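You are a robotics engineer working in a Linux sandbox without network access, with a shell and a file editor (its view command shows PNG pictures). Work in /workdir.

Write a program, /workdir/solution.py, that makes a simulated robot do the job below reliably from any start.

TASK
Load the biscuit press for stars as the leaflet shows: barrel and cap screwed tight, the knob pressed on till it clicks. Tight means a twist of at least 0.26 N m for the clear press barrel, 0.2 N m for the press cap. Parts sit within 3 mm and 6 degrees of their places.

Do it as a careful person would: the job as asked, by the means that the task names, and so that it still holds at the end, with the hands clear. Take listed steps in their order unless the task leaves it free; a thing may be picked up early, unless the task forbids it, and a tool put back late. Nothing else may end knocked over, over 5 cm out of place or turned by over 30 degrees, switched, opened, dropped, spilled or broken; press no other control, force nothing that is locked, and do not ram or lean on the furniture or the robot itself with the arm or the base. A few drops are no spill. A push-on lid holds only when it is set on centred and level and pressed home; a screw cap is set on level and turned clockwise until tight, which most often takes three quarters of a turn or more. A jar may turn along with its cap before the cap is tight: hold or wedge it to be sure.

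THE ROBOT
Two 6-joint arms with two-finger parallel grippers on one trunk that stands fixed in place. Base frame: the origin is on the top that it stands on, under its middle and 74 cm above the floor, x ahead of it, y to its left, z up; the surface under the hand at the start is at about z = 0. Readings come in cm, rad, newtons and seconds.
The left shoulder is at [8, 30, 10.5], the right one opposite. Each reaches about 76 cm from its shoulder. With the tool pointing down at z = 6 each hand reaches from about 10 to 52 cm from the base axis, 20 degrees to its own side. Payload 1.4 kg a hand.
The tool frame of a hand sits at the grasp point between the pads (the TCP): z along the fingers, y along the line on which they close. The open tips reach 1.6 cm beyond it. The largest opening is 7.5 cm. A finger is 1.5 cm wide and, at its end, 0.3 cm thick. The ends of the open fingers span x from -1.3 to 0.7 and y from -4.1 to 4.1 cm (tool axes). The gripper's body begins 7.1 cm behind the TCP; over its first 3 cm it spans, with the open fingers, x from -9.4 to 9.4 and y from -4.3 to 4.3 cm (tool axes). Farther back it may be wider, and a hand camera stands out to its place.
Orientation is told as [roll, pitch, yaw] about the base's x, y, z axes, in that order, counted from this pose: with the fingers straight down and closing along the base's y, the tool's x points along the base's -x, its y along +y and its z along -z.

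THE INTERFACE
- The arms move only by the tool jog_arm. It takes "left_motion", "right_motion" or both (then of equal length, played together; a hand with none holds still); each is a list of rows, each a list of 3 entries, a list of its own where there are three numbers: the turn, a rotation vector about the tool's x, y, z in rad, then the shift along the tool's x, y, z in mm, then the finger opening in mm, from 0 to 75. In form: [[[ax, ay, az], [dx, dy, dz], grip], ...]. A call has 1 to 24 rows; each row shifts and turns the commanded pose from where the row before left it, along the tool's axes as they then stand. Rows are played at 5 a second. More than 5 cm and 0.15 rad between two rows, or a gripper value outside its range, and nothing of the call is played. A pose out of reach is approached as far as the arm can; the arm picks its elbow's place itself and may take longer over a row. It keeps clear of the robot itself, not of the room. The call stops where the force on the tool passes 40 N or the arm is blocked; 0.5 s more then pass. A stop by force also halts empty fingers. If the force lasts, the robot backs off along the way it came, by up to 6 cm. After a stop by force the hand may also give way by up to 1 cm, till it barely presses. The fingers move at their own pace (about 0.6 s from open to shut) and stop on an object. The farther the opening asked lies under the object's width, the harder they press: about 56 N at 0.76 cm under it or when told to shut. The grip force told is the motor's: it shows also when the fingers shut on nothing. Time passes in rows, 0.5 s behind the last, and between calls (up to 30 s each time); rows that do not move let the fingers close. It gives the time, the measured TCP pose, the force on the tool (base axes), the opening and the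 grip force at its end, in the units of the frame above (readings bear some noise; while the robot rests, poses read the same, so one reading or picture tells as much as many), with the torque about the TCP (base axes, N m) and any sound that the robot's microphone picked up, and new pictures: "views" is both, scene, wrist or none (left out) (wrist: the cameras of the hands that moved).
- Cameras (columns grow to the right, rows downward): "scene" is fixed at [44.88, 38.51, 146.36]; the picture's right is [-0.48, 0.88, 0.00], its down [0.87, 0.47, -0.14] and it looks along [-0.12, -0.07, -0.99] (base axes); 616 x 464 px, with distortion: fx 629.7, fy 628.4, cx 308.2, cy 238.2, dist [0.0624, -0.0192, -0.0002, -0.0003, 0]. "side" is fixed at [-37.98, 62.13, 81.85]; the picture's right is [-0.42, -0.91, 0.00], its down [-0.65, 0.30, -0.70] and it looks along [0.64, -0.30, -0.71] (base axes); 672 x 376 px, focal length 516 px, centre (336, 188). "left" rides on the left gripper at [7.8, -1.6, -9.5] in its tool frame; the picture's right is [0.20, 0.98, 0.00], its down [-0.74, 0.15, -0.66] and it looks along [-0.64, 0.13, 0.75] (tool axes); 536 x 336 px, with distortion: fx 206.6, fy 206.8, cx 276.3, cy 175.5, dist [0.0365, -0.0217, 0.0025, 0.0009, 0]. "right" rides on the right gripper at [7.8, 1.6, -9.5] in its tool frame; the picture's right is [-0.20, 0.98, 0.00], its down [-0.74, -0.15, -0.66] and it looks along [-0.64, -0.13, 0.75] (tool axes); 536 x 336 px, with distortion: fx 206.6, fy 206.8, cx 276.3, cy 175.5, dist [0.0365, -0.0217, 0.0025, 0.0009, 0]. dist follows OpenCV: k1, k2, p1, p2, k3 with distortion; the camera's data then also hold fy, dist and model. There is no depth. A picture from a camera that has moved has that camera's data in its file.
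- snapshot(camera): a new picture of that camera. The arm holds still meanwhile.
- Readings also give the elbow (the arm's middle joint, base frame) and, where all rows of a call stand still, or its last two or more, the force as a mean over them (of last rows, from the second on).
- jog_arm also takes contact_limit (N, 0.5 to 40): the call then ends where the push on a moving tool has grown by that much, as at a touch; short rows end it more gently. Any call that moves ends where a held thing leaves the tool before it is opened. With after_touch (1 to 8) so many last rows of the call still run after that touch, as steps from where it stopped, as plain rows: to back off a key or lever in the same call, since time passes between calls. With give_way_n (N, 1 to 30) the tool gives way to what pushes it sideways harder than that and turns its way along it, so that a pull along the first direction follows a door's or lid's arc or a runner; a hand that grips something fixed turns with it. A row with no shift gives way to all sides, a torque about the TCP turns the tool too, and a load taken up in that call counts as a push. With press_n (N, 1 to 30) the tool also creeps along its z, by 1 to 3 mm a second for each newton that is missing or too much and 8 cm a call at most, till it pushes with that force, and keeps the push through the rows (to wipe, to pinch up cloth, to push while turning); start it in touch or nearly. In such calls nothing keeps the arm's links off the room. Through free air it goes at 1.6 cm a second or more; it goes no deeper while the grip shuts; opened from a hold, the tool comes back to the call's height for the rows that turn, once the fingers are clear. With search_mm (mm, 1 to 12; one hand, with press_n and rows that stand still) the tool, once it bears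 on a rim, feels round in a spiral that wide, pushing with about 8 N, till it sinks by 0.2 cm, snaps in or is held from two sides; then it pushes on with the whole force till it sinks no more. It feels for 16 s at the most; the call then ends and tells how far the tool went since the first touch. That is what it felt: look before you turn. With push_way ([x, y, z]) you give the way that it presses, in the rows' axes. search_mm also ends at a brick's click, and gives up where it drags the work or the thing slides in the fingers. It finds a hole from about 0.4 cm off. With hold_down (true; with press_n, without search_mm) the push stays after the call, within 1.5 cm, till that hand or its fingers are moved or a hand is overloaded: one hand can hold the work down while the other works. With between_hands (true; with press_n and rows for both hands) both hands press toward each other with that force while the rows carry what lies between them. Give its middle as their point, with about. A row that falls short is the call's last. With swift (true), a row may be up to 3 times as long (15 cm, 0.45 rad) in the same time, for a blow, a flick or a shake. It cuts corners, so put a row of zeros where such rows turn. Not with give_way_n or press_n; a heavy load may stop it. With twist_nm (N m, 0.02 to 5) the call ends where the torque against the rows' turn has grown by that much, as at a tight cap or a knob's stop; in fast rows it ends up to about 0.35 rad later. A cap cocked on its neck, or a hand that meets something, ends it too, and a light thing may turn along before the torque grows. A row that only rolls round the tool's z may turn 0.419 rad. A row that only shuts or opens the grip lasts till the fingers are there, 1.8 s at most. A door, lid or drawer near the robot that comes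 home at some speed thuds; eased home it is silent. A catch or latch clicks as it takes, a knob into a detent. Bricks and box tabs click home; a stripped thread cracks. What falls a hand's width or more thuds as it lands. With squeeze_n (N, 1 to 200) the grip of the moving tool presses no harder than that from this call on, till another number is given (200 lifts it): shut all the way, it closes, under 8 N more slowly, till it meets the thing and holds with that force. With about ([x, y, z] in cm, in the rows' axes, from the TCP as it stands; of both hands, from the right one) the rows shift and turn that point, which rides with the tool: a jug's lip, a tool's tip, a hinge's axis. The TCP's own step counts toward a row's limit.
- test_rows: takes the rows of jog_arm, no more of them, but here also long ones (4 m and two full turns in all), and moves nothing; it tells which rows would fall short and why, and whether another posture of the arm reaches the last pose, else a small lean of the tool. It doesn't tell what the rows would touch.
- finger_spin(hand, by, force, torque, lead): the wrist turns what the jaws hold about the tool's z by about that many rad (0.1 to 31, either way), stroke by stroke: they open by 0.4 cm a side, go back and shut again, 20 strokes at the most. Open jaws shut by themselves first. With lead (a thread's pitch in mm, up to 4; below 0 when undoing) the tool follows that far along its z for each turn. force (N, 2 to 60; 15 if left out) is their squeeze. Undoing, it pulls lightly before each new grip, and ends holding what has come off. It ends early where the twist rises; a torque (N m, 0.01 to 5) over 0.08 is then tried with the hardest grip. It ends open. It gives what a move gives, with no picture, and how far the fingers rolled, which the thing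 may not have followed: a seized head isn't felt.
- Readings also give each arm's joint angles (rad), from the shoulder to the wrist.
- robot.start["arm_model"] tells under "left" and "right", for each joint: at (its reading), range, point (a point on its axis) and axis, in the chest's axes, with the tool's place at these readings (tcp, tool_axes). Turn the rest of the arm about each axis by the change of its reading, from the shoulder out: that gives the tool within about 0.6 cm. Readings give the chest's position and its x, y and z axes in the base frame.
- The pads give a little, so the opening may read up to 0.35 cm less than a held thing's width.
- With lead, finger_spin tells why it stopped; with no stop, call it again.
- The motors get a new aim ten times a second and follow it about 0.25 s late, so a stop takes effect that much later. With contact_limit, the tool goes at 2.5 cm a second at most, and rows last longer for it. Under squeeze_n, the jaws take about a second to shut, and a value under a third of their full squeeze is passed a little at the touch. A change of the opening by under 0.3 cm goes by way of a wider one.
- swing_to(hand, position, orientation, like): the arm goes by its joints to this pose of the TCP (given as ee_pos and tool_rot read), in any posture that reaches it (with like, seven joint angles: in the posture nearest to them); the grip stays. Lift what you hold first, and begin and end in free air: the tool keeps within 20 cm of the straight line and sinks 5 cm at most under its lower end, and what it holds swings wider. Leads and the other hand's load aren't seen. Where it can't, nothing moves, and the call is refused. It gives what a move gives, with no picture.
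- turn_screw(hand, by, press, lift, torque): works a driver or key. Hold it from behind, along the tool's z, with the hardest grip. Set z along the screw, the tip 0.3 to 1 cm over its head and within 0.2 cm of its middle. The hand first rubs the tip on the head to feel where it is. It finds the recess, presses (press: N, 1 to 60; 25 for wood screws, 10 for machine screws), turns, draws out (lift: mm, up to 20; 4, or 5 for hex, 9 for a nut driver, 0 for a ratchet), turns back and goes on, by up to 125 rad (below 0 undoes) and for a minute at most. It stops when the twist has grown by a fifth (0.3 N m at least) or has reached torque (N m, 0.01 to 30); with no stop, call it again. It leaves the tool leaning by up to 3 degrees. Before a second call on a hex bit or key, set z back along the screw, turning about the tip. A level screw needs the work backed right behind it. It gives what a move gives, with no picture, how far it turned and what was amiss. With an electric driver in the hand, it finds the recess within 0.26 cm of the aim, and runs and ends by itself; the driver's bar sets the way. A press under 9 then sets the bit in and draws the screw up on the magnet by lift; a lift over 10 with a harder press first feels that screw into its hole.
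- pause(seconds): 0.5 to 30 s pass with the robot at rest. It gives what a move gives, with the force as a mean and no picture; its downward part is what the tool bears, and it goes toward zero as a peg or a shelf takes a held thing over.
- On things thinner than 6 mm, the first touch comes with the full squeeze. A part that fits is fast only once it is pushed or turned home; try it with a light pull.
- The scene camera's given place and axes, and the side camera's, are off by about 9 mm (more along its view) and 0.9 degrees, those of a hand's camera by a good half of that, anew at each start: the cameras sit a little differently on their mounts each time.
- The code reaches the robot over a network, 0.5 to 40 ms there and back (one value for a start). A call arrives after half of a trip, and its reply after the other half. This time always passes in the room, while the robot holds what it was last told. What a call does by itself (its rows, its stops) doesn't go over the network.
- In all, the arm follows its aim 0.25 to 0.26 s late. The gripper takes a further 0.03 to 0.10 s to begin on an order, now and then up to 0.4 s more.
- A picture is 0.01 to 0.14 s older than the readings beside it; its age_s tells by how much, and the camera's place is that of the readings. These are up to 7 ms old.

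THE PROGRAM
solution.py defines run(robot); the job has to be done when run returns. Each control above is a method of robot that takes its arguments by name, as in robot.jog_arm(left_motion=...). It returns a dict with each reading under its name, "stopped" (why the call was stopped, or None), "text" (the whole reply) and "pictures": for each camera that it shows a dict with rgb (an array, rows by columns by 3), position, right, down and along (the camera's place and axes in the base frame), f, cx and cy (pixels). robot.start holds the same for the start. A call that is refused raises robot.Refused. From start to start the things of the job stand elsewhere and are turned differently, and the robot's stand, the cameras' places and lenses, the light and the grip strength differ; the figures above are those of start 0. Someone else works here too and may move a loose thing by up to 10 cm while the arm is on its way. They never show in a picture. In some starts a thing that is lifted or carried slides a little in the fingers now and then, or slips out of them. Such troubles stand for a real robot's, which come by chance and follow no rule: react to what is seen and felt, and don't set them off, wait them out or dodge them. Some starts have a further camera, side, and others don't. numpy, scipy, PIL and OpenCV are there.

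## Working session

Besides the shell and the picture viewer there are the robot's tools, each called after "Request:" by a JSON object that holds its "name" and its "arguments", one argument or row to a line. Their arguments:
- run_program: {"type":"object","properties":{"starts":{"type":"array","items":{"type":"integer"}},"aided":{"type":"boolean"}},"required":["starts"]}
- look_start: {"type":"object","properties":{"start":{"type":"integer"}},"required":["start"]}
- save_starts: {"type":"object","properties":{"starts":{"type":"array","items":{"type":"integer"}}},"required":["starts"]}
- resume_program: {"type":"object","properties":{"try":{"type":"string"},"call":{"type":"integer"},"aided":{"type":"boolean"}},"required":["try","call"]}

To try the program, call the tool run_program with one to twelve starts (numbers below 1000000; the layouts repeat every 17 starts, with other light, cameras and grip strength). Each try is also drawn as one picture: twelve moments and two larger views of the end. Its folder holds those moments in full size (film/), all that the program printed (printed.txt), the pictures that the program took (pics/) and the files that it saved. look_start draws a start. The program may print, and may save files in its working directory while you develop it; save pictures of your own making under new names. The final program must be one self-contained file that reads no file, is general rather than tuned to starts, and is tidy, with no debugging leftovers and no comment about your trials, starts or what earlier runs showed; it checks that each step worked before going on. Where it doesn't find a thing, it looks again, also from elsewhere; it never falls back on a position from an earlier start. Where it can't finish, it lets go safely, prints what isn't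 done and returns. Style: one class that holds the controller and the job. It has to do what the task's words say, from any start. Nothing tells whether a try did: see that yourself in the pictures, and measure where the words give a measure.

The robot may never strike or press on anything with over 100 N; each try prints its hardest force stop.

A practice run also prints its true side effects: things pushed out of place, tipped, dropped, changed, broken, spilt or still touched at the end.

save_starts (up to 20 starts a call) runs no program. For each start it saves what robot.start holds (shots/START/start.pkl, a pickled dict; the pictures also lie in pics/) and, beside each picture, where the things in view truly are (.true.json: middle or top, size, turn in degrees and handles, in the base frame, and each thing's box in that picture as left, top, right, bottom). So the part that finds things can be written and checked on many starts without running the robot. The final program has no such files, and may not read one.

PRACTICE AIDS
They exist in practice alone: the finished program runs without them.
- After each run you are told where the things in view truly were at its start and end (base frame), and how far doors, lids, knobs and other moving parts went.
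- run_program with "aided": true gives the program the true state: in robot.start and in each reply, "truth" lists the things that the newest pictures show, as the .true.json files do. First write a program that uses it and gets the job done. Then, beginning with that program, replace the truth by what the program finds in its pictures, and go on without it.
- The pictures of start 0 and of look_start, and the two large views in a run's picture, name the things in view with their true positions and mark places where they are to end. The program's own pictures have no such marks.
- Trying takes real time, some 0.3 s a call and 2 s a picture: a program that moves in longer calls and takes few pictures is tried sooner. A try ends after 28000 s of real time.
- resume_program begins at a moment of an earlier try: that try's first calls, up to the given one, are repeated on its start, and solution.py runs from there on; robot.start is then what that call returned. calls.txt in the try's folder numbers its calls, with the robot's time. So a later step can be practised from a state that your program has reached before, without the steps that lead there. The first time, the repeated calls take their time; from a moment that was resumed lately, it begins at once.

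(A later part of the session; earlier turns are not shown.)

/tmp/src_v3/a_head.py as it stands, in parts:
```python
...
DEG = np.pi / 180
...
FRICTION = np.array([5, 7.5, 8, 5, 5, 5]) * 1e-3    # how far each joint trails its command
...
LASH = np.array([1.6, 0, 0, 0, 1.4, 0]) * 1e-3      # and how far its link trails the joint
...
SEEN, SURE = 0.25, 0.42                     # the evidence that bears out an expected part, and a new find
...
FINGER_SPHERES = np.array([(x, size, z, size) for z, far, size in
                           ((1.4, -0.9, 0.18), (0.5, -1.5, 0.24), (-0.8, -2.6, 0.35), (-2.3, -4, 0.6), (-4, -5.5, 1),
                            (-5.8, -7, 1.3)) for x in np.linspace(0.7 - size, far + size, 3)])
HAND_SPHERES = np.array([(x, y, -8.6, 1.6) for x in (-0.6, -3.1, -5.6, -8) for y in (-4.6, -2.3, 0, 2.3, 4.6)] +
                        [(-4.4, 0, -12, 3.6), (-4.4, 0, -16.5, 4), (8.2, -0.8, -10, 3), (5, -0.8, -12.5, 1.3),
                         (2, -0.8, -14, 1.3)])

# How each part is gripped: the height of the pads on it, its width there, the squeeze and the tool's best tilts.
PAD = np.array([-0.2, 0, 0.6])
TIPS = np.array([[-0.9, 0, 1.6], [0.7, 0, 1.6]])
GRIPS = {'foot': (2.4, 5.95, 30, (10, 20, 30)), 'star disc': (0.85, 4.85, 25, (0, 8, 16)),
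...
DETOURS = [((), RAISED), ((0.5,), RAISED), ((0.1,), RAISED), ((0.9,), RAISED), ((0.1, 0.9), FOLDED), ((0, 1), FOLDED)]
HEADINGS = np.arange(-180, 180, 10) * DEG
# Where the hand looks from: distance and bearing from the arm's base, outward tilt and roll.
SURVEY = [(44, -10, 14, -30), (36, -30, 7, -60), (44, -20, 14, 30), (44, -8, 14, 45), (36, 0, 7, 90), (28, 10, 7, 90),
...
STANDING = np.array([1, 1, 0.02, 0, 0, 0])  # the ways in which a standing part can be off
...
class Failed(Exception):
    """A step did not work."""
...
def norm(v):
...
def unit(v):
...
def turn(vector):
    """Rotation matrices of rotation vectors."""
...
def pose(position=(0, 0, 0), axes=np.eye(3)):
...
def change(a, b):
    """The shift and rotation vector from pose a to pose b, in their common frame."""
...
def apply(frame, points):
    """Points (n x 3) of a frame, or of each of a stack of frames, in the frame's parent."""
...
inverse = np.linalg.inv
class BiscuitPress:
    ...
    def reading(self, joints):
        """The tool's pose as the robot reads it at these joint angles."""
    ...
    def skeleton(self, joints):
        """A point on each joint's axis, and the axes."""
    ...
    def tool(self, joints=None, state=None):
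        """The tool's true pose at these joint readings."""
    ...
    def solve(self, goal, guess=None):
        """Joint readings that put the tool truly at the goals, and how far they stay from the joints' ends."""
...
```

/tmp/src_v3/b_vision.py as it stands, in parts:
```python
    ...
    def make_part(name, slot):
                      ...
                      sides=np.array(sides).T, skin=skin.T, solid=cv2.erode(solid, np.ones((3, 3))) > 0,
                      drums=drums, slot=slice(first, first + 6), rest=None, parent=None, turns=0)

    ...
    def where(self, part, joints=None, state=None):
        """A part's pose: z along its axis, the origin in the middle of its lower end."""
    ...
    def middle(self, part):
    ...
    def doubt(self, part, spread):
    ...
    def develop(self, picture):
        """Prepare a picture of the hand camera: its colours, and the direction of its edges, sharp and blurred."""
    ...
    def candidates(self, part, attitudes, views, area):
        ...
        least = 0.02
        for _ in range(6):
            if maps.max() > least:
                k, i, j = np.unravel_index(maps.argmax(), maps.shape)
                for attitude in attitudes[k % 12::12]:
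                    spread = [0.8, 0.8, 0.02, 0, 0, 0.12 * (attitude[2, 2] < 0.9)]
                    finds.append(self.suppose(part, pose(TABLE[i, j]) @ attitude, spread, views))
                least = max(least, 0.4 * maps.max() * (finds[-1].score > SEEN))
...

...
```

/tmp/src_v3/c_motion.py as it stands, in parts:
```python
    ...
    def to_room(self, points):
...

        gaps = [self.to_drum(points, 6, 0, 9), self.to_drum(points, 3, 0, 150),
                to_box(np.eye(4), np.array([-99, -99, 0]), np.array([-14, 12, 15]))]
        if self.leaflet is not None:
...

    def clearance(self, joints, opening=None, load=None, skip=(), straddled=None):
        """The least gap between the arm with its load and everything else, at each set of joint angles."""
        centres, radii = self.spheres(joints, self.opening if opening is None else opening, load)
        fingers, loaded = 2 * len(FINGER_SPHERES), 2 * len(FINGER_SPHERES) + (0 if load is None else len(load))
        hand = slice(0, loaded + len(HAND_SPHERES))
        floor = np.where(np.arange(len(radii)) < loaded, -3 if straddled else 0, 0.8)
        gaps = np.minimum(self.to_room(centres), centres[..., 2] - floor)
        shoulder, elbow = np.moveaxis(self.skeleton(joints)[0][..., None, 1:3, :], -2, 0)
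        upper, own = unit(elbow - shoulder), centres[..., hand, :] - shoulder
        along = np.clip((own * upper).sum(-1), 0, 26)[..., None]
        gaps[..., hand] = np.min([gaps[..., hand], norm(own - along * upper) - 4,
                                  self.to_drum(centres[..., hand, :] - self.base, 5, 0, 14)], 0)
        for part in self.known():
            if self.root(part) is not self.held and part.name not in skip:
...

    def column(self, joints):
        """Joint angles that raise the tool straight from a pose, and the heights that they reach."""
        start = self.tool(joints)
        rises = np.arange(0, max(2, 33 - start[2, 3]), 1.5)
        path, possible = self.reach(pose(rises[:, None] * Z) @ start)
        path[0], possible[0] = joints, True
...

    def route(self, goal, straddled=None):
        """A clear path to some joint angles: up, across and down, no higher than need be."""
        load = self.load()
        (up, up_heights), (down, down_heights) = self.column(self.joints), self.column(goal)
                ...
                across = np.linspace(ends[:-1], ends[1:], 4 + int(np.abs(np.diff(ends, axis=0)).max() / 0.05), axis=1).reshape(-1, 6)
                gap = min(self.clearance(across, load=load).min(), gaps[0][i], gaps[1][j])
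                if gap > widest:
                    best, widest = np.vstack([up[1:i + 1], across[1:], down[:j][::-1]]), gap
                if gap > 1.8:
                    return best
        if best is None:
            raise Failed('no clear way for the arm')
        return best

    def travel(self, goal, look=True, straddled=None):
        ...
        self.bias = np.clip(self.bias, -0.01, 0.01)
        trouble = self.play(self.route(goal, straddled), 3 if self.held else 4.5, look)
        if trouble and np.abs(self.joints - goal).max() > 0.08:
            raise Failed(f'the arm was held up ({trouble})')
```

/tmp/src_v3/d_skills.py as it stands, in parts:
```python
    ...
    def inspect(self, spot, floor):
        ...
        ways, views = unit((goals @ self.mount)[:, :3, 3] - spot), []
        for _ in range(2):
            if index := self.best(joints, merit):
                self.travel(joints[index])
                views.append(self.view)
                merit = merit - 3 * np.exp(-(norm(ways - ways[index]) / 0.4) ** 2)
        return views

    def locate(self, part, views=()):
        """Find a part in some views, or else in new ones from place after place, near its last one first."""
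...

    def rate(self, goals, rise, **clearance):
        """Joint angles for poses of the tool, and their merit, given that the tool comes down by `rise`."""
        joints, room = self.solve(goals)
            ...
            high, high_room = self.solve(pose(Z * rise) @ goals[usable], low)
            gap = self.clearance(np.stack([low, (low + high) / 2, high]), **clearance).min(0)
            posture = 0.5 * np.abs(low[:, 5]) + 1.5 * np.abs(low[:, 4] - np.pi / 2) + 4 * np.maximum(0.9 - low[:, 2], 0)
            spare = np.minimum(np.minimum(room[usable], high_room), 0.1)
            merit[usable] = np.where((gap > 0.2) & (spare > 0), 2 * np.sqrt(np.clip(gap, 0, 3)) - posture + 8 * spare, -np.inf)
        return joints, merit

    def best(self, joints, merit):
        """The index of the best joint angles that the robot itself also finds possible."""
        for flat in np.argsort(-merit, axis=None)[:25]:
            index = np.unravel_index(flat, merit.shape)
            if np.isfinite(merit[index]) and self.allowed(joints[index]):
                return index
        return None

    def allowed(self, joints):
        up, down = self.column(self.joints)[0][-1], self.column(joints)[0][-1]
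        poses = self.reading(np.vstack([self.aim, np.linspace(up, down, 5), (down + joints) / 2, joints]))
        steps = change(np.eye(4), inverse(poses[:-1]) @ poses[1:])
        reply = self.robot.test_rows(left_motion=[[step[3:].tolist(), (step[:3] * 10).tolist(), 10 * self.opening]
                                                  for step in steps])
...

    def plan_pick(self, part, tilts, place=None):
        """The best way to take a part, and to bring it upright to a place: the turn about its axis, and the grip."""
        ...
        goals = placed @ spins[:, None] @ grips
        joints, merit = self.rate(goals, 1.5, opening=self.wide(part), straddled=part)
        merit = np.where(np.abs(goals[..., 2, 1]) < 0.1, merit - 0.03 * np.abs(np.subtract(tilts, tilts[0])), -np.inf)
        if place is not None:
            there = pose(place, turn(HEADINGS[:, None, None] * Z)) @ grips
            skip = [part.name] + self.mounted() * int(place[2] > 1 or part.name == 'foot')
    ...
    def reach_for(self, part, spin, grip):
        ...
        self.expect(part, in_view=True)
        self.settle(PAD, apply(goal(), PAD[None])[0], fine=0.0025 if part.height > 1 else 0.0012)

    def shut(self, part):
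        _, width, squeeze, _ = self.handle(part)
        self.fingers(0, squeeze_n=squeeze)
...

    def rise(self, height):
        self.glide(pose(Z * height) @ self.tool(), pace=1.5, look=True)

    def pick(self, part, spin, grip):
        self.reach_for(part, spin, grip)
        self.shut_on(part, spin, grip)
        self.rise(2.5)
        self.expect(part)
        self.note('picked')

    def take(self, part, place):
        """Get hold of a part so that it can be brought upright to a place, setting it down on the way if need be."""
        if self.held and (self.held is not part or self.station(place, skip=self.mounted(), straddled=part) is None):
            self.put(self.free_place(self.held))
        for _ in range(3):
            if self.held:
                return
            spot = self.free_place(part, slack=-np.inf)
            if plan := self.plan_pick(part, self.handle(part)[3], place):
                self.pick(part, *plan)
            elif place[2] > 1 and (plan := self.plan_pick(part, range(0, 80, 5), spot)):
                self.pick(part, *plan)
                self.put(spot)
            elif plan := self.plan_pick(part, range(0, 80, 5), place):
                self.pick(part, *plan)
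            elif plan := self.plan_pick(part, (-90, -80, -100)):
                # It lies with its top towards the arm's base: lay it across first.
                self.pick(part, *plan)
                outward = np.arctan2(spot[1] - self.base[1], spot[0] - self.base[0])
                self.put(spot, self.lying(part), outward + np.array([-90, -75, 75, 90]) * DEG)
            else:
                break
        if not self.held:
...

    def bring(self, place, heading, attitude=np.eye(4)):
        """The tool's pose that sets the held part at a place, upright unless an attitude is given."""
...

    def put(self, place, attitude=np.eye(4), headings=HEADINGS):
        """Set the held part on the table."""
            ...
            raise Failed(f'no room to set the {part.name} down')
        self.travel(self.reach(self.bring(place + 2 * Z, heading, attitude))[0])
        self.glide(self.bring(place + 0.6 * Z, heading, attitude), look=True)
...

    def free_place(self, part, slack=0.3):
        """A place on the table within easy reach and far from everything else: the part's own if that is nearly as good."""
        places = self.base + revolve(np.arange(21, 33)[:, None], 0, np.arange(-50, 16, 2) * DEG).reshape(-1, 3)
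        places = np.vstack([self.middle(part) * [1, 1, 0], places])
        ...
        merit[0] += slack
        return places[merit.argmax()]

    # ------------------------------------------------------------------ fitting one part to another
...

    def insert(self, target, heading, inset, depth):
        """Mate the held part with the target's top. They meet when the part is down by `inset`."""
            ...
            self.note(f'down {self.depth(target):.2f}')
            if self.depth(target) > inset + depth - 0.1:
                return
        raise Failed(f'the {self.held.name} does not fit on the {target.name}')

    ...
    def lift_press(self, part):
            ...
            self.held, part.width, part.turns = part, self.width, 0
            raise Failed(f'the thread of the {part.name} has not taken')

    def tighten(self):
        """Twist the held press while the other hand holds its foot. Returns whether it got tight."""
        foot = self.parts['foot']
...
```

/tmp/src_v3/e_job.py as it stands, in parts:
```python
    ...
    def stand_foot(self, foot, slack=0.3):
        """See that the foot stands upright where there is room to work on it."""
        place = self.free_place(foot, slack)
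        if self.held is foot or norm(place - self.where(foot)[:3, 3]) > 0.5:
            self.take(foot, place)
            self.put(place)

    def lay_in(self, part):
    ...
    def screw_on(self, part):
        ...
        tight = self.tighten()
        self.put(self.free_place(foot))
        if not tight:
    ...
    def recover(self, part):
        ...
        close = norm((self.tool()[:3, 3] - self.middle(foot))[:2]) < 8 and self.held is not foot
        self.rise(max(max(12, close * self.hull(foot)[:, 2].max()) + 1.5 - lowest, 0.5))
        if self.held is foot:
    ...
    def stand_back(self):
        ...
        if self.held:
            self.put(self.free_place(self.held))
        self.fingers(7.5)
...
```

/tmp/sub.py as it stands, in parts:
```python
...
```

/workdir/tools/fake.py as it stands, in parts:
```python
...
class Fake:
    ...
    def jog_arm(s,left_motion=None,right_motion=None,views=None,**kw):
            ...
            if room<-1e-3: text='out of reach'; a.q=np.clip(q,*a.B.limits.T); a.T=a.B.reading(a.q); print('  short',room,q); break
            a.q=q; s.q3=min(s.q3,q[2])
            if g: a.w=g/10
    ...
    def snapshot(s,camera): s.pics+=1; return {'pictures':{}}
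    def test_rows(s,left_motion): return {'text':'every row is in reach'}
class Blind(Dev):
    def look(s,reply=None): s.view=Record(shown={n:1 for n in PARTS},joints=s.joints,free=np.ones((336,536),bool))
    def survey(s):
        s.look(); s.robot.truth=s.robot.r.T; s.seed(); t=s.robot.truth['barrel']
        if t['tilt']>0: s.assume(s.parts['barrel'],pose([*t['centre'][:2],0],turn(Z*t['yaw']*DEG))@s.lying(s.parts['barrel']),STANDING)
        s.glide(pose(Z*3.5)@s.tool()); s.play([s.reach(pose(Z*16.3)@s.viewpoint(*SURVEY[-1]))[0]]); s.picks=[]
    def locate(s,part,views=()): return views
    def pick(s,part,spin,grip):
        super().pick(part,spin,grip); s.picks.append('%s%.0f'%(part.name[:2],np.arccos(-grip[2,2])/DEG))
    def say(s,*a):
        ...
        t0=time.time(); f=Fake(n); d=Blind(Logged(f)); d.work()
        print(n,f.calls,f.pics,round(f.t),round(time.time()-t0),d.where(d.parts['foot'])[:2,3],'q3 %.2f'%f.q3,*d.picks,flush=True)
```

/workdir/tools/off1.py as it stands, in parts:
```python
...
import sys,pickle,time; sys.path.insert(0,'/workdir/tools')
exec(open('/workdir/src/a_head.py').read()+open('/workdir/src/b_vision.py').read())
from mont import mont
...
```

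```bash
cd /workdir; python3 - <<'E'
exec(open('/tmp/sub.py').read())
sub('a_head.py','''                         (2, -0.8, -14, 1.3)])
''','''                         (2, -0.8, -14, 1.3)])
# The hand as the robot itself takes it when it keeps clear of its own arm: wide open.
OPEN_HAND = np.vstack([(FINGER_SPHERES + [0, 3.75, 0, 0]) * [1, side, 1, 1] for side in (1, -1)] +
                      [HAND_SPHERES[:20], (8.5, -2, -14.7, 1.9)])
''')
sub('c_motion.py','''    def clearance(self, joints, opening=None, load=None, skip=(), straddled=None):
        """The least gap between the arm with its load and everything else, at each set of joint angles."""
        centres, radii = self.spheres(joints, self.opening if opening is None else opening, load)
        fingers, loaded = 2 * len(FINGER_SPHERES), 2 * len(FINGER_SPHERES) + (0 if load is None else len(load))
        hand = slice(0, loaded + len(HAND_SPHERES))
        floor = np.where(np.arange(len(radii)) < loaded, -3 if straddled else 0, 0.8)
        gaps = np.minimum(self.to_room(centres), centres[..., 2] - floor)
        shoulder, elbow = np.moveaxis(self.skeleton(joints)[0][..., None, 1:3, :], -2, 0)
        upper, own = unit(elbow - shoulder), centres[..., hand, :] - shoulder
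        along = np.clip((own * upper).sum(-1), 0, 26)[..., None]
        gaps[..., hand] = np.min([gaps[..., hand], norm(own - along * upper) - 4,
                                  self.to_drum(centres[..., hand, :] - self.base, 5, 0, 14)], 0)
''','''    def to_arm(self, joints, points):
        """How far points are outside the space that the robot keeps free round the upper arm and its base."""
        shoulder, elbow = np.moveaxis(self.skeleton(joints)[0][..., None, 1:3, :], -2, 0)
        upper, points = unit(elbow - shoulder), points - shoulder
        along = np.clip((points * upper).sum(-1), 0, 26)[..., None]
        plate = norm(np.maximum(np.abs(points + shoulder - self.base) - [0.4, 7.6, 4.1], 0))
        return np.minimum(norm(points - along * upper) - 5.2, plate - 4.4)

    def leeway(self, joints):
        """About how far the hand is from where the robot would refuse to go."""
        return (self.to_arm(joints, apply(self.reading(joints), OPEN_HAND[:, :3])) - OPEN_HAND[:, 3]).min(-1)

    def clearance(self, joints, opening=None, load=None, skip=(), straddled=None):
        """The least gap between the arm with its load and everything else, at each set of joint angles."""
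        centres, radii = self.spheres(joints, self.opening if opening is None else opening, load)
        fingers, loaded = 2 * len(FINGER_SPHERES), 2 * len(FINGER_SPHERES) + (0 if load is None else len(load))
        floor = np.where(np.arange(len(radii)) < loaded, -3 if straddled else 0, 0.8)
        gaps = np.minimum(self.to_room(centres), centres[..., 2] - floor)
        gaps[..., :loaded] = np.minimum(gaps[..., :loaded], self.to_arm(joints, centres[..., :loaded, :]) + 1.5)
''')
sub('c_motion.py','''    def column(self, joints):
        """Joint angles that raise the tool straight from a pose, and the heights that they reach."""
        start = self.tool(joints)
        rises = np.arange(0, max(2, 33 - start[2, 3]), 1.5)
''','''    def column(self, joints, rise=None):
        """Joint angles that raise the tool straight from a pose as far as it can go, and the heights that they reach."""
        start = self.tool(joints)
        rise = rise or max(1.5, 32.5 - start[2, 3])
        rises = np.linspace(0, rise, 2 + int(rise / 1.5))
''')
sub('c_motion.py','''    def route(self, goal, straddled=None):
        """A clear path to some joint angles: up, across and down, no higher than need be."""
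''','''    def rise(self, height, look=True):
        self.play(self.column(self.joints, max(height, 0.5))[0][1:], 1.5, look)

    def route(self, goal, straddled=None):
        """A clear path to some joint angles, if there is one: up, across and down, no higher than need be."""
''')
sub('c_motion.py','''                gap = min(self.clearance(across, load=load).min(), gaps[0][i], gaps[1][j])
''','''                gap = min(self.clearance(across, load=load).min(), self.leeway(across).min() + 0.3, gaps[0][i], gaps[1][j])
''')
sub('c_motion.py','''        if best is None:
            raise Failed('no clear way for the arm')
        return best
''','''        return best
''')
sub('c_motion.py','''        trouble = self.play(self.route(goal, straddled), 3 if self.held else 4.5, look)
''','''        path = self.route(goal, straddled)
        if path is None:
            raise Failed('no clear way for the arm')
        trouble = self.play(path, 3 if self.held else 4.5, look)
''')
sub('d_skills.py','''    def rise(self, height):
        self.glide(pose(Z * height) @ self.tool(), pace=1.5, look=True)

''','')
sub('d_skills.py','''        for _ in range(2):
            if index := self.best(joints, merit):
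                self.travel(joints[index])
                views.append(self.view)
''','''        for _ in range(6):
            if len(views) < 2 and (index := self.best(joints, merit)):
                if self.route(joints[index]) is not None:
                    self.travel(joints[index])
                    views.append(self.view)
''')
sub('d_skills.py','''            gap = self.clearance(np.stack([low, (low + high) / 2, high]), **clearance).min(0)
''','''            way = np.stack([low, (low + high) / 2, high])
            gap, leeway = self.clearance(way, **clearance).min(0), self.leeway(way).min(0)
''')
sub('d_skills.py','''            merit[usable] = np.where((gap > 0.2) & (spare > 0), 2 * np.sqrt(np.clip(gap, 0, 3)) - posture + 8 * spare, -np.inf)
''','''            roomy = 2 * np.sqrt(np.clip(gap, 0, 3)) + 3 * np.minimum(leeway - 1.3, 0) + 8 * spare
            merit[usable] = np.where((gap > 0.2) & (leeway > -1.2) & (spare > 0), roomy - posture, -np.inf)
''')
sub('d_skills.py','''        for flat in np.argsort(-merit, axis=None)[:25]:
            index = np.unravel_index(flat, merit.shape)
            if np.isfinite(merit[index]) and self.allowed(joints[index]):
                return index
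        return None

    def allowed(self, joints):
        up, down = self.column(self.joints)[0][-1], self.column(joints)[0][-1]
        poses = self.reading(np.vstack([self.aim, np.linspace(up, down, 5), (down + joints) / 2, joints]))
        steps = change(np.eye(4), inverse(poses[:-1]) @ poses[1:])
''','''        for margin in (0.4, 0):
            for flat in np.argsort(-merit, axis=None)[:20]:
                index = np.unravel_index(flat, merit.shape)
                if np.isfinite(merit[index]) and self.allowed(joints[index], margin):
                    return index
        return None

    def allowed(self, joints, margin):
        """Whether the robot would come straight down to some joint angles, and go on by a margin towards its base."""
        up, down = self.column(self.joints)[0][-1], self.column(joints)[0]
        poses = self.reading(np.vstack([self.aim, np.linspace(up, down[-1], 5), down[:10][::-1], joints]))
        poses[-1, :3, 3] += margin * unit(self.base - poses[-1, :3, 3])
        steps = change(np.eye(4), inverse(poses[:-1]) @ poses[1:])
''')
sub('d_skills.py','''        if place is not None:
            there =''','''        for axes in part.tried:
            merit = merit - 1.5 * (norm(goals[..., :3, :3] - axes).max(-1) < 0.15)
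        if place is not None:
            there =''')
sub('b_vision.py','rest=None, parent=None, turns=0)','rest=None, parent=None, turns=0, tried=[])')
sub('d_skills.py','''        self.settle(PAD, apply(goal(), PAD[None])[0], fine=0.0025 if part.height > 1 else 0.0012)
''','''        self.settle(PAD, apply(goal(), PAD[None])[0], fine=0.0025 if part.height > 1 else 0.0012)
        if norm(apply(self.tool(), PAD[None]) - apply(goal(), PAD[None]))[0] > 0.6:
            raise Failed(f'the fingers do not get round the {part.name}')
''')
sub('d_skills.py','''        self.reach_for(part, spin, grip)
        self.shut_on(part, spin, grip)
        self.rise(2.5)
''','''        part.tried.append((self.where(part) @ spin @ grip)[:3, :3])
        self.reach_for(part, spin, grip)
        self.shut_on(part, spin, grip)
        part.tried.clear()
        self.rise(2.5)
''')
s=open('src/d_skills.py').read()
a=s.index('    def take(self'); b=s.index('    def bring(self')
s=s[:a]+'''    def take(self, part, place):
        """Get hold of a part so that it can be brought upright to a place, setting it down on the way if need be."""
        if self.held and (self.held is not part or self.station(place, skip=self.mounted(), straddled=part) is None):
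            self.set_down()
        for _ in range(4):
            if self.held:
                return
            if plan := self.plan_pick(part, self.handle(part)[3], place):
                self.pick(part, *plan)
            elif plan := self.plan_pick(part, range(0, 70, 5), self.free_places(part, -np.inf)[0]):
                self.pick(part, *plan)
                if place[2] > 1:
                    self.set_down(-np.inf)
            elif plan := self.plan_pick(part, [*range(0, 110, 10), -80, -90, -100]):
                self.pick(part, *plan)
                self.set_down(-np.inf)
            else:
                break
        if not self.held:
            raise Failed(f'no room to take the {part.name}')

'''+s[b:]
a=s.index('    def put(self'); b=s.index('        self.travel(self.reach(self.bring(place + 2 * Z')
s=s[:a]+'''    def set_down(self, slack=0.3):
        """Put the held part on a free place: upright, or else lying so that its top does not face the arm's base."""
        part, lying = self.held, self.lying(self.held)
        for attitude, turns in ((pose(), HEADINGS), (lying, FORWARD), (lying @ pose(axes=turn(np.pi * Z)), FORWARD)):
            for place in self.free_places(part, slack):
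                outward = np.arctan2(place[1] - self.base[1], place[0] - self.base[0])
                if (heading := self.station(place, attitude, outward + turns, straddled=part)) is not None:
                    return self.put(place, heading, attitude)
        raise Failed(f'no room to set the {part.name} down')

    def put(self, place, heading, attitude):
        part = self.held
'''+s[b:]
open('src/d_skills.py','w').write(s)
sub('a_head.py','''HEADINGS = np.arange(-180, 180, 10) * DEG
''','''HEADINGS, FORWARD = np.arange(-180, 180, 6) * DEG, np.arange(-90, 91, 10) * DEG
''')
sub('d_skills.py','''    def free_place(self, part, slack=0.3):
        """A place on the table within easy reach and far from everything else: the part's own if that is nearly as good."""
''','''    def free_places(self, part, slack):
        """Places within easy reach and far from everything else, the best first: the part's own if it is nearly as good."""
''')
sub('d_skills.py','''        return places[merit.argmax()]
''','''        best = []
        for _ in range(4):
            best.append(places[merit.argmax()])
            merit[norm(places - best[-1]) < 5] = -np.inf
        return best
''')
sub('e_job.py','''        place = self.free_place(foot, slack)
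        if self.held is foot or norm(place - self.where(foot)[:3, 3]) > 0.5:
            self.take(foot, place)
            self.put(place)
''','''        place = self.free_places(foot, slack)[0]
        if self.held is foot or norm(place - self.where(foot)[:3, 3]) > 0.5:
            self.take(foot, place)
            self.set_down(0)
''')
sub('e_job.py','self.put(self.free_place(foot))','self.set_down()')
sub('e_job.py','self.put(self.free_place(self.held))','self.set_down()')
sub('e_job.py','self.rise(max(max(12, close * self.hull(foot)[:, 2].max()) + 1.5 - lowest, 0.5))','self.rise(max(12, close * self.hull(foot)[:, 2].max()) + 1.5 - lowest)')
# pull test
sub('d_skills.py','''            if self.depth(target) > inset + depth - 0.1:
                return
''','''            if self.caught() if self.held.name == 'barrel' else self.depth(target) > inset + depth - 0.1:
                return
''')
sub('d_skills.py','''    def insert(self, target''','''    def hangs(self):
        """Lift the hand a little, and see whether the foot comes with it."""
        foot = self.parts['foot']
        standing, low = self.where(foot), self.tool()
        self.rise(2.5, look=False)
        views = [self.develop(self.robot.snapshot(camera='left')['pictures']['left'])]
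        stays, follows = (self.suppose(foot, placed, [0.1, 0.1, 0.1, DEG, DEG, 0], views).score
                          for placed in (standing, self.tool() @ inverse(low) @ standing))
        self.note(f'stays {stays:.2f} follows {follows:.2f}')
        return follows >= stays

    def caught(self):
        """Whether the held barrel's thread has taken the foot, which is too shallow a fit to be told by its depth."""
        low = self.tool()
        if not self.hangs():
            return False
        self.doubt(self.parts['foot'], 0.3 * STANDING)
        self.glide(pose(-0.3 * Z) @ low, pace=0.8, look=True)
        self.note('back')
        return True

    def insert(self, target''')
sub('d_skills.py','''        self.rise(2.5)
        self.note('lifted', part.name)
        if self.view.shown.get('foot', 1) < SEEN:
''','''        if not self.hangs():
''')
sub('d_skills.py','''            raise Failed(f'the thread of the {part.name} has not taken')
''','''            raise Failed(f'the thread of the {part.name} has not taken')
        self.look()
        self.note('lifted', part.name)
''')
s=open('tools/fake.py').read()
s=s.replace("turn(Z*t['yaw']*DEG))@s.lying","turn(Z*float(os.environ.get('H',46))*DEG))@s.lying").replace("    def locate(","    def hangs(s): s.rise(2.5); return True\n    def locate(")
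s=s.replace("np.arccos(-grip[2,2])/DEG))","np.arctan2(grip[0,2],-grip[2,2])/DEG)+('' if (l:=s.leeway(s.A0))>1.3 else '(%.1f)'%l))").replace("        super().pick(part,spin,grip);","        s.A0=s.reach(s.where(part)@spin@grip)[0]; super().pick(part,spin,grip);")
s=s.replace("    def test_rows(s,left_motion): return {'text':'every row is in reach'}","""    def test_rows(s,left_motion):
        a=s.A['left']; T,q=a.T,a.q; s.tests=getattr(s,'tests',0)+1; assert len(left_motion)<=24
        assert sum(norm(np.array(d)) for r,d,g in left_motion)<4000 and sum(norm(np.array(r)) for r,d,g in left_motion)<4*np.pi
        for r,d,g in left_motion:
            T=T@pose(np.array(d)/10,turn(r)); q,room=a.B.solve(T)
            if room>0 and a.B.leeway(q)<0: return {'text':'short','left hand would fall short':'row %d (x)'%len(left_motion)}
        return {'text':'every row is in reach'}""")
s=s.replace("            a.q=q; s.q3","            if a.B.leeway(q)<0: text='out of reach'; a.T=a.B.reading(a.q); print('  self',a.B.leeway(q),q); break\n            a.q=q; s.q3")
s=s.replace("print(n,f.calls,f.pics,","print(n,f.calls,f.pics,f.tests,")
open('tools/fake.py','w').write(s)
E
nproc; time ./par.sh tools/fake.py 0 1 3 14 6 10 9 5 15 4
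```

```text
2
    [48] FAILED no room to take the barrel F=[0 0 0] w=6.5 ['']
    [52] FAILED no room to take the barrel F=[0 0 0] w=7.5 ['']
    [56] FAILED no room to take the barrel F=[0 0 0] w=7.5 ['']
    [60] FAILED no room to take the barrel F=[0 0 0] w=7.5 ['']
    [64] FAILED no room to take the barrel F=[0 0 0] w=7.5 ['']
    [68] FAILED no room to take the barrel F=[0 0 0] w=7.5 ['']
Stopped because no room to take the barrel. Not done: barrel, dough, plunger, cap, sleeve, knob.
0 52 30 18 66 9 [27.94 31.54] q3 0.92 fo10 st0 ri0
The press is loaded for stars.
1 307 123 40 449 14 [31.36 17.88] q3 0.52 fo10 st0 ri0 ba16 do55 do22 pl22 ca21 sl24 kn22(0.3)
The press is loaded for stars.
3 297 116 37 439 14 [31.36 17.88] q3 0.53 st0 ri0 ba16 do30 pl22 ca21(0.1) sl0 sl24 kn26
The press is loaded for stars.
14 317 130 26 466 14 [31.36 17.88] q3 0.60 fo10 st0 ri0 ba16 do45 do22 pl22 ca24 sl24 kn0 kn26
The press is loaded for stars.
6 297 116 20 435 11 [31.94 31.81] q3 0.54 fo10 st0 ri0 ba16 do34 pl22 ca24 sl21(0.6) kn26
The press is loaded for stars.
10 289 111 18 429 10 [31.36 17.88] q3 0.58 st0 ri0 ba16 do26 pl22 ca24 sl24 kn26
The press is loaded for stars.
9 285 109 18 427 10 [31.36 17.88] q3 0.72 st0 ri0 ba16 do22 pl22 ca27 sl24 kn30
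The press is loaded for stars.
5 300 116 20 447 11 [31.36 17.88] q3 0.86 fo10 st0 ri0 ba16 do22 pl22 ca24(1.2) sl24 kn26
The press is loaded for stars.
15 297 116 20 440 11 [32.93 31.88] q3 0.53 fo10 st0 ri0 ba16 do38 pl22 ca21(1.1) sl24 kn26
The press is loaded for stars.
4 298 116 20 440 11 [31.36 17.88] q3 0.71 fo10 st0 ri0 ba16 do22 pl22 ca24 sl24 kn26
real	1m2.116s
user	1m58.353s
sys	0m0.732s
```

```bash
cd /workdir; cat > /tmp/dbg.py <<'E'
import sys; sys.argv=['x']
exec(open('/workdir/tools/fake.py').read().split("if __name__")[0])
os.chdir('/tmp'); FRICTION*=0; LASH*=0
f=Fake(0); d=Blind(Logged(f)); d.survey(); p=d.parts['barrel']
W=d.where(p); print(W); lean=np.arctan2(W[2,1],W[2,0]); print(lean)
for h in (9.9,8.5,7,5.5):
  for t in (-60,-70,-80,-90,-100,-110):
    g=W@pose(axes=turn(lean*Z))@d.grips(h,t)[0]
    if g[2,2]>0: g=W@pose(axes=turn((lean+np.pi)*Z))@d.grips(h,t)[0]
    q,room=d.solve(g); print(h,t,g[:3,3],q,'room %.2f lee %.2f gap %.2f'%(room,d.leeway(q),d.clearance(q,opening=7.5,straddled=p)))
E
python3 /tmp/dbg.py
```

```text
[[ 0.01 -0.72  0.69 -9.72]
 [ 0.01  0.69  0.72  8.74]
 [-1.    0.    0.01  2.45]
 [ 0.    0.    0.    1.  ]]
3.141592653589793
9.9 -60 [-2.52 16.2   3.01] [ 2.05 -0.77  2.71  0.71  1.43 -0.26] room 0.34 lee -5.92 gap 3.92
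9.9 -70 [-2.58 16.14  3.08] [ 2.11 -0.56  2.59  0.78  1.49 -0.22] room 0.46 lee -3.98 gap 3.17
9.9 -80 [-2.64 16.08  3.14] [ 2.15 -0.35  2.48  0.86  1.54 -0.19] room 0.58 lee -1.84 gap 2.25
9.9 -90 [-2.71 16.    3.18] [ 2.17 -0.16  2.36  0.96  1.57 -0.17] room 0.57 lee -0.01 gap 1.11
9.9 -100 [-2.79 15.93  3.21] [ 2.19  0.02  2.24  1.07  1.6  -0.14] room 0.47 lee 1.45 gap -0.85
9.9 -110 [-2.86 15.85  3.21] [ 2.21  0.2   2.12  1.18  1.62 -0.12] room 0.35 lee 2.52 gap -3.77
8.5 -60 [-3.49 15.19  2.99] [ 2.08 -0.69  2.69  0.65  1.44 -0.23] room 0.36 lee -5.47 gap 3.32
8.5 -70 [-3.55 15.14  3.06] [ 2.13 -0.49  2.56  0.74  1.5  -0.2 ] room 0.49 lee -3.02 gap 2.41
8.5 -80 [-3.61 15.07  3.12] [ 2.16 -0.29  2.44  0.84  1.54 -0.18] room 0.62 lee -0.82 gap 1.40
8.5 -90 [-3.68 15.    3.16] [ 2.18 -0.11  2.31  0.95  1.57 -0.16] room 0.58 lee 0.98 gap -0.18
8.5 -100 [-3.76 14.92  3.19] [ 2.2   0.07  2.18  1.07  1.6  -0.13] room 0.46 lee 2.36 gap -1.35
8.5 -110 [-3.83 14.84  3.19] [ 2.21  0.24  2.06  1.19  1.61 -0.12] room 0.34 lee 3.30 gap -3.80
7 -60 [-4.53 14.12  2.97] [ 2.1  -0.61  2.66  0.59  1.46 -0.21] room 0.39 lee -4.43 gap 2.53
7 -70 [-4.59 14.06  3.04] [ 2.14 -0.41  2.53  0.7   1.51 -0.18] room 0.53 lee -1.86 gap 1.77
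7 -80 [-4.65 13.99  3.1 ] [ 2.17 -0.23  2.39  0.82  1.54 -0.16] room 0.66 lee 0.33 gap -0.01
7 -90 [-4.72 13.92  3.14] [ 2.19 -0.05  2.26  0.95  1.57 -0.15] room 0.59 lee 2.06 gap -1.27
7 -100 [-4.8  13.84  3.17] [ 2.21  0.13  2.12  1.08  1.59 -0.13] room 0.46 lee 3.32 gap -1.60
7 -110 [-4.88 13.76  3.17] [ 2.22  0.3   2.    1.21  1.61 -0.11] room 0.33 lee 4.09 gap -3.80
5.5 -60 [-5.58 13.04  2.95] [ 2.13 -0.53  2.63  0.54  1.47 -0.19] room 0.42 lee -3.11 gap 1.94
5.5 -70 [-5.63 12.98  3.02] [ 2.16 -0.35  2.49  0.67  1.51 -0.17] room 0.57 lee -0.62 gap 0.35
5.5 -80 [-5.7  12.91  3.08] [ 2.18 -0.17  2.34  0.8   1.55 -0.15] room 0.71 lee 1.52 gap -1.13
5.5 -90 [-5.77 12.84  3.12] [ 2.2   0.01  2.2   0.94  1.57 -0.14] room 0.59 lee 3.14 gap -1.60
5.5 -100 [-5.84 12.76  3.15] [ 2.22  0.18  2.06  1.09  1.59 -0.12] room 0.45 lee 4.23 gap -1.60
5.5 -110 [-5.92 12.68  3.15] [ 2.23  0.35  1.93  1.23  1.61 -0.1 ] room 0.31 lee 4.81 gap -3.80
```

```bash
cd /workdir; cat > /tmp/top.py <<'E'
import sys,pickle,numpy as np,cv2
sys.path.insert(0,'/workdir/tools')
ims=[]
for n in (0,17,34,51):
    st=pickle.load(open(f'/workdir/shots/{n}/start.pkl','rb')); p=st['pictures']['scene']
    xs,ys=np.meshgrid(np.arange(-40,20,.12),np.arange(40,-20,-.12)); P=np.stack([xs,ys,0*xs],-1)-p['position']
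    c=np.stack([P@p['right'],P@p['down'],P@p['along']],-1); f=c[...,:2]/c[...,2:]; r2=(f**2).sum(-1,keepdims=True); k=p.get('dist',[0]*5)
    u=f*(1+k[0]*r2+k[1]*r2*r2)*p['f']+[p['cx'],p['cy']]
    im=cv2.remap(p['rgb'],u.astype(np.float32),None,cv2.INTER_CUBIC)[...,::-1].copy()
    for x in range(-40,20,10): cv2.line(im,(int((x+40)/.12),0),(int((x+40)/.12),500),(0,0,255),1); cv2.putText(im,str(x),(int((x+40)/.12),12),0,.4,(0,0,255))
    for y in range(-10,40,10): cv2.line(im,(0,int((40-y)/.12)),(500,int((40-y)/.12)),(0,0,255),1); cv2.putText(im,str(y),(0,int((40-y)/.12)),0,.4,(0,0,255))
    ims.append(im)
cv2.imwrite('/workdir/out/m.png',np.vstack([np.hstack(ims[:2]),np.hstack(ims[2:])]))
E
python3 /tmp/top.py
```

```text
(no output)
```

View /workdir/out/m.png

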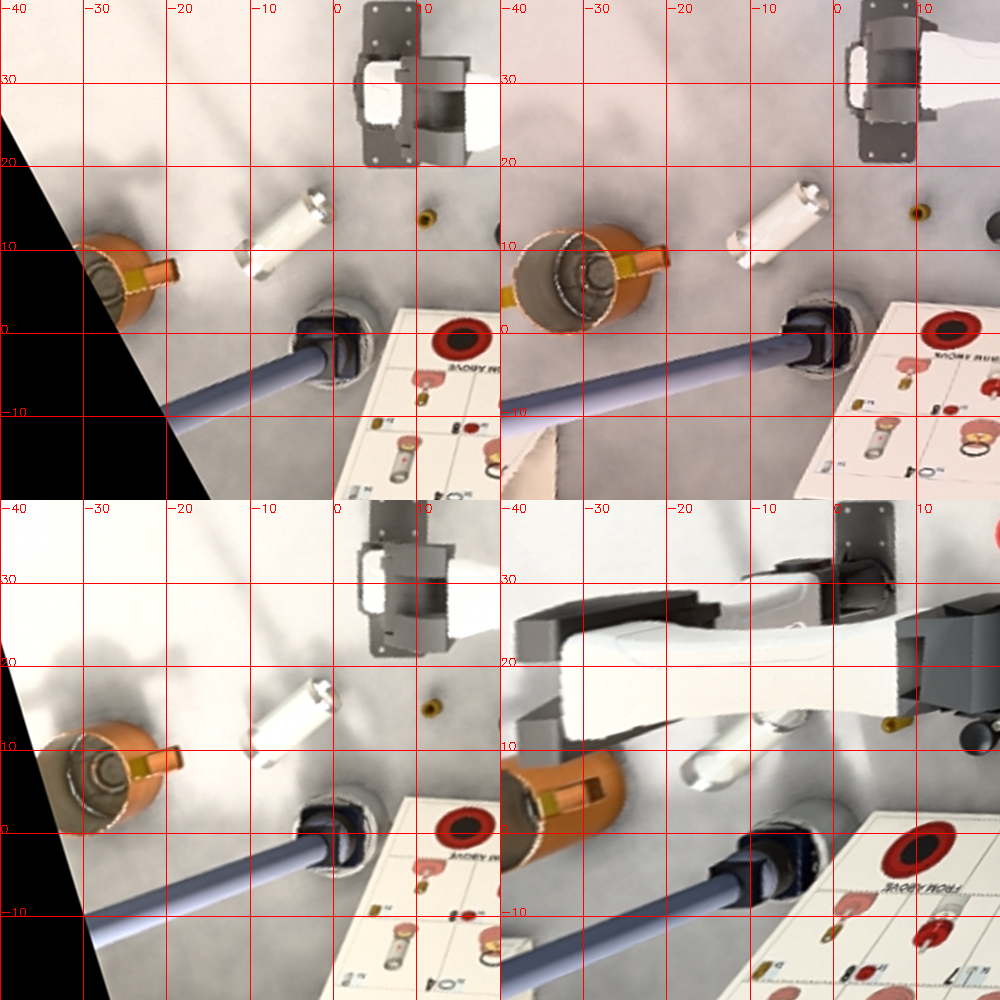

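View /workdir/start0/pics/000_side.png

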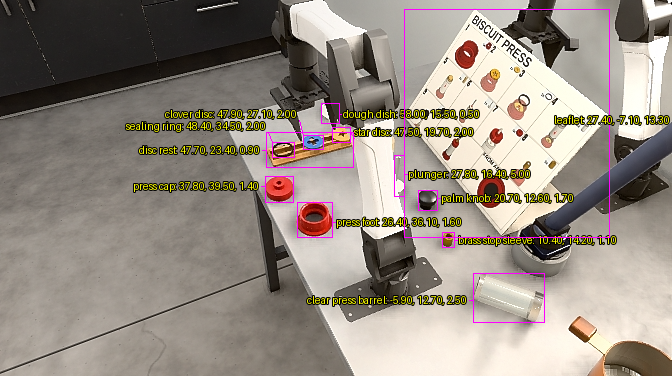

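```bash
cd /workdir; cat >> /tmp/dbg.py <<'E'
print()
for h in (9.9,):
  for t in (-80,-85,-90,-95,-100):
    o=''
    for l in range(-24,25,6):
        g=W@pose(axes=turn((lean+l*DEG)*Z))@d.grips(h,t)[0]
        if g[2,2]>0: g=W@pose(axes=turn((lean+np.pi+l*DEG)*Z))@d.grips(h,t)[0]
        q,room=d.solve(g); o+=' | %5.2f %5.2f'%(d.leeway(q),d.clearance(q,opening=7.5,straddled=p))
    print(t,o)
E
python3 /tmp/dbg.py | tail -6
```

```text
-80  | -1.52  1.93 | -1.88  1.97 | -2.08  2.73 | -2.07  2.73 | -1.84  2.25 | -1.41  1.57 | -0.82 -0.09 | -0.14 -2.33 |  0.60 -3.80
-85  | -0.41  0.50 | -0.79  0.82 | -1.02  1.60 | -1.06  1.85 | -0.89  1.88 | -0.51  1.26 |  0.01  0.05 |  0.65 -2.27 |  1.36 -3.80
-90  |  0.61 -0.94 |  0.21 -0.20 | -0.05  0.48 | -0.13  1.02 | -0.01  1.11 |  0.30  1.02 |  0.77  0.13 |  1.37 -1.62 |  2.04 -3.66
-95  |  1.53 -2.23 |  1.11 -1.28 |  0.82 -0.63 |  0.69 -0.12 |  0.76  0.39 |  1.02  0.57 |  1.45 -0.43 |  2.00 -1.43 |  2.64 -2.43
-100  |  2.36 -3.38 |  1.91 -2.47 |  1.58 -1.84 |  1.42 -1.50 |  1.45 -0.85 |  1.65  0.20 |  2.03 -0.63 |  2.54 -1.29 |  3.15 -1.63
```

```bash
cd /workdir; python3 - <<'E'
import pickle,numpy as np
R=[]
for n,pt in ((0,(-18.6,7.6)),(17,(-20,8.8)),(34,(-18,9)),(51,(-27.6,5))):
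    p=pickle.load(open(f'shots/{n}/start.pkl','rb'))['pictures']['scene']; o=np.array(p['position']); d=np.array([*pt,0])-o; R.append((o,d/np.linalg.norm(d))); print(o)
p=pickle.load(open(f'shots/0/start.pkl','rb'))['pictures']['side']; d=np.array(p['along'])+np.array(p['right'])*(575-p['cx'])/p['f']+np.array(p['down'])*(322-p['cy'])/p['f']; R.append((np.array(p['position']),d/np.linalg.norm(d)))
A=sum(np.eye(3)-np.outer(d,d) for o,d in R); b=sum((np.eye(3)-np.outer(d,d))@o for o,d in R); x=np.linalg.solve(A,b); print(x,[np.linalg.norm(np.cross(x-o,d)).round(1) for o,d in R])
E
```

```text
[ 44.88  38.51 146.36]
[ 55.25  28.01 145.31]
[ 52.    37.92 144.84]
[81.15 43.39 88.48]
[-15.07012785   9.87470304   8.90683377] [np.float64(0.5), np.float64(0.3), np.float64(1.5), np.float64(1.2), np.float64(0.7)]
```

```bash
cd /workdir; python3 - <<'E'
exec(open('/tmp/sub.py').read())
sub('c_motion.py','''                to_box(np.eye(4), np.array([-99, -99, 0]), np.array([-14, 12, 15]))]''','''                to_box(np.eye(4), np.array([-99, -99, 0]), np.array([-14.5, 12, 11.5])),
                to_box(np.eye(4), np.array([-99, -99, 0]), np.array([-19, 13, 18]))]''')
sub('d_skills.py','''        joints, merit = self.rate(goals, 1.5, opening=self.wide(part), straddled=part)
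        merit = np.where(np.abs(goals[..., 2, 1]) < 0.1, merit - 0.03 * np.abs(np.subtract(tilts, tilts[0])), -np.inf)
''','''        joints, merit = self.rate(goals, 1.5, least, opening=self.wide(part), straddled=part)
        drop = np.abs(goals[..., 2, 1]) * self.wide(part) / 2      # of the lower fingertip
        merit = np.where(drop < np.clip(goals[..., 2, 3] - 2, 0.35, 1), merit - drop, -np.inf)
        merit = merit - 0.03 * np.abs(np.abs(tilts) - abs(tilts[0]))
''')
sub('d_skills.py','def plan_pick(self, part, tilts, place=None):','def plan_pick(self, part, tilts, place=None, least=-1.2):')
sub('d_skills.py','''    def rate(self, goals, rise, **clearance):
        """Joint angles for poses of the tool, and their merit, given that the tool comes down by `rise`."""''','''    def rate(self, goals, rise, least=-1.2, **clearance):
        """Joint angles for poses of the tool and their merit, given that it comes down by `rise` with the least leeway."""''')
sub('d_skills.py','(leeway > -1.2)','(leeway > least)')
sub('d_skills.py','''self.plan_pick(part, self.handle(part)[3], place):''','''self.plan_pick(part, self.handle(part)[3], place, 0.7):''')
sub('d_skills.py','''[*range(0, 110, 10), -80, -90, -100]''','''[*range(0, 105, 5), *range(-100, -75, 5)]''')
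E
python3 /tmp/dbg.py | tail -6;  time ./par.sh tools/fake.py 0 1 3 14 6 10
```

```text
-80  | -1.52  1.13 | -1.88  2.34 | -2.08  3.18 | -2.07  3.03 | -1.84  2.25 | -1.41  1.57 | -0.82 -0.09 | -0.14 -2.33 |  0.60 -3.80
-85  | -0.41 -0.49 | -0.79  1.01 | -1.02  2.29 | -1.06  2.20 | -0.89  1.88 | -0.51  1.26 |  0.01  0.05 |  0.65 -2.27 |  1.36 -3.80
-90  |  0.61 -1.73 |  0.21 -0.13 | -0.05  1.46 | -0.13  1.37 | -0.01  1.56 |  0.30  1.02 |  0.77  0.13 |  1.37 -1.62 |  2.04 -3.66
-95  |  1.53 -2.49 |  1.11 -1.01 |  0.82  0.59 |  0.69  0.61 |  0.76  0.86 |  1.02  0.57 |  1.45 -0.43 |  2.00 -1.43 |  2.64 -2.43
-100  |  2.36 -3.13 |  1.91 -1.74 |  1.58 -0.24 |  1.42 -0.06 |  1.45  0.26 |  1.65  0.20 |  2.03 -0.63 |  2.54 -1.29 |  3.15 -1.63
The press is loaded for stars.
1 317 130 24 463 13 [31.36 17.88] q3 0.52 fo10 st0 ri0 ba16 do55 do22 pl22 ca21 sl24 kn0 kn26
The press is loaded for stars.
3 308 123 22 456 13 [31.36 17.88] q3 0.53 st0 ri0 ba16 do30 pl22 ca0(1.1) ca24 sl0 sl24 kn26
The press is loaded for stars.
14 317 130 24 466 14 [31.36 17.88] q3 0.60 fo10 st0 ri0 ba16 do45 do22 pl22 ca24 sl24 kn0 kn26
    [96] FAILED no room to take the barrel F=[0 0 0] w=6.7 ['']
    [146] FAILED no room to take the barrel F=[0 0 0] w=6.7 ['']
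    [196] FAILED no room to take the barrel F=[0 0 0] w=6.7 ['']
    [246] FAILED no room to take the barrel F=[0 0 0] w=6.7 ['']
    [296] FAILED no room to take the barrel F=[0 0 0] w=6.7 ['']
    [346] FAILED no room to take the barrel F=[0 0 0] w=6.7 ['']
Stopped because no room to take the barrel. Not done: barrel, dough, plunger, cap, sleeve, knob.
0 294 198 54 342 50 [27.94 31.54] q3 0.92 fo10 st0 ri0 ba-100 ba-100 ba-100 ba-100 ba-100 ba-100 ba-100 ba-100 ba-100 ba-100 ba-100 ba-100 ba-100 ba-100 ba-100 ba-100 ba-100 ba-100 ba-100 ba-100 ba-100 ba-100 ba-100 ba-100
The press is loaded for stars.
6 307 123 22 447 13 [31.94 31.81] q3 0.54 fo10 st0 ri0 ba16 do34 pl22 ca24 sl0 sl24 kn26
The press is loaded for stars.
10 289 111 18 429 10 [31.36 17.88] q3 0.58 st0 ri0 ba16 do26 pl22 ca24 sl24 kn26
real	1m0.986s
user	1m53.472s
sys	0m0.928s
```

```bash
cd /workdir; cat > /tmp/dbg.py <<'E'
import sys; sys.argv=['x']
exec(open('/workdir/tools/fake.py').read().split("if __name__")[0])
os.chdir('/tmp'); FRICTION*=0; LASH*=0
f=Fake(0); d=Blind(Logged(f)); d.survey(); p=d.parts['barrel']
d.stand_foot(d.parts['foot'])
d.pick(p,*d.plan_pick(p,range(-100,-75,5))); d.set_down(-np.inf)
W=d.where(p); print(W,d.middle(p),d.joints); lean=np.arctan2(W[2,1],W[2,0]); print(lean)
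spot=d.free_places(p,-np.inf)[0]; print(spot)
for t in (45,50,55,60,65,70,75,80,85,90,100,-100,-90):
    g=W@pose(axes=turn(lean*Z))@d.grips(9.9,t)[0]
    if g[2,2]>0: g=W@pose(axes=turn((lean+np.pi)*Z))@d.grips(9.9,t)[0]
    there=pose(spot,turn(HEADINGS[:,None]*Z))@d.grips(9.9,t)[0]
    q,room=d.solve(g); print(t,g[:3,3],q,'room %.2f lee %.2f gap %.2f'%(room,d.leeway(q),d.clearance(q,opening=7.5,straddled=p)),d.rate(there,2.5,opening=7.5,skip=['barrel'],straddled=p)[1].max())
E
python3 /tmp/dbg.py
```

```text
[[ 0.   -0.99 -0.14 36.47]
 [ 0.01  0.14 -0.99 31.28]
 [ 1.    0.    0.01  2.45]
 [ 0.    0.    0.    1.  ]] [35.71 25.83  2.52] [0.04 0.15 1.92 1.09 1.38 1.47]
1.2246467991473532e-16
[35.71 25.83  0.  ]
45 [35.06 21.21  3.15] [ 0.71  0.64  1.72  1.27  2.2  -0.84] room 0.27 lee 10.46 gap -1.60 4.1927821842343524
50 [35.06 21.26  3.17] [ 0.69  0.57  1.76  1.21  2.14 -0.9 ] room 0.32 lee 11.39 gap -1.48 4.185066315166599
55 [35.07 21.31  3.19] [ 0.67  0.52  1.79  1.16  2.08 -0.95] room 0.37 lee 12.30 gap -1.60 4.177285863475694
60 [35.08 21.36  3.2 ] [ 0.64  0.46  1.82  1.12  2.01 -1.01] room 0.41 lee 13.17 gap -1.41 4.169607464830088
65 [35.09 21.41  3.21] [ 0.61  0.41  1.85  1.08  1.95 -1.06] room 0.45 lee 14.00 gap -0.86 3.991946633099721
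70 [35.09 21.47  3.21] [ 0.58  0.36  1.88  1.05  1.87 -1.11] room 0.49 lee 14.80 gap -1.08 3.3984079731392187
75 [35.1  21.52  3.21] [ 0.54  0.31  1.9   1.02  1.8  -1.16] room 0.51 lee 15.57 gap -0.43 2.393988572243811
80 [35.11 21.58  3.2 ] [ 0.5   0.28  1.93  1.    1.72 -1.21] room 0.54 lee 16.19 gap -0.27 -inf
85 [35.12 21.63  3.19] [ 0.46  0.24  1.95  0.98  1.64 -1.25] room 0.56 lee 16.22 gap -0.32 -inf
90 [35.12 21.68  3.18] [ 0.41  0.21  1.97  0.96  1.56 -1.3 ] room 0.58 lee 16.24 gap -0.20 -inf
100 [35.14 21.78  3.13] [ 0.31  0.17  1.99  0.94  1.39 -1.39] room 0.60 lee 16.23 gap 0.56 -inf
-100 [35.08 21.39  3.21] [0.04 0.2  2.03 0.93 1.38 1.47] room 0.59 lee 16.04 gap 2.56 -inf
-90 [35.07 21.29  3.18] [0.14 0.17 2.02 0.95 1.56 1.57] room 0.49 lee 16.07 gap 1.29 -inf
```

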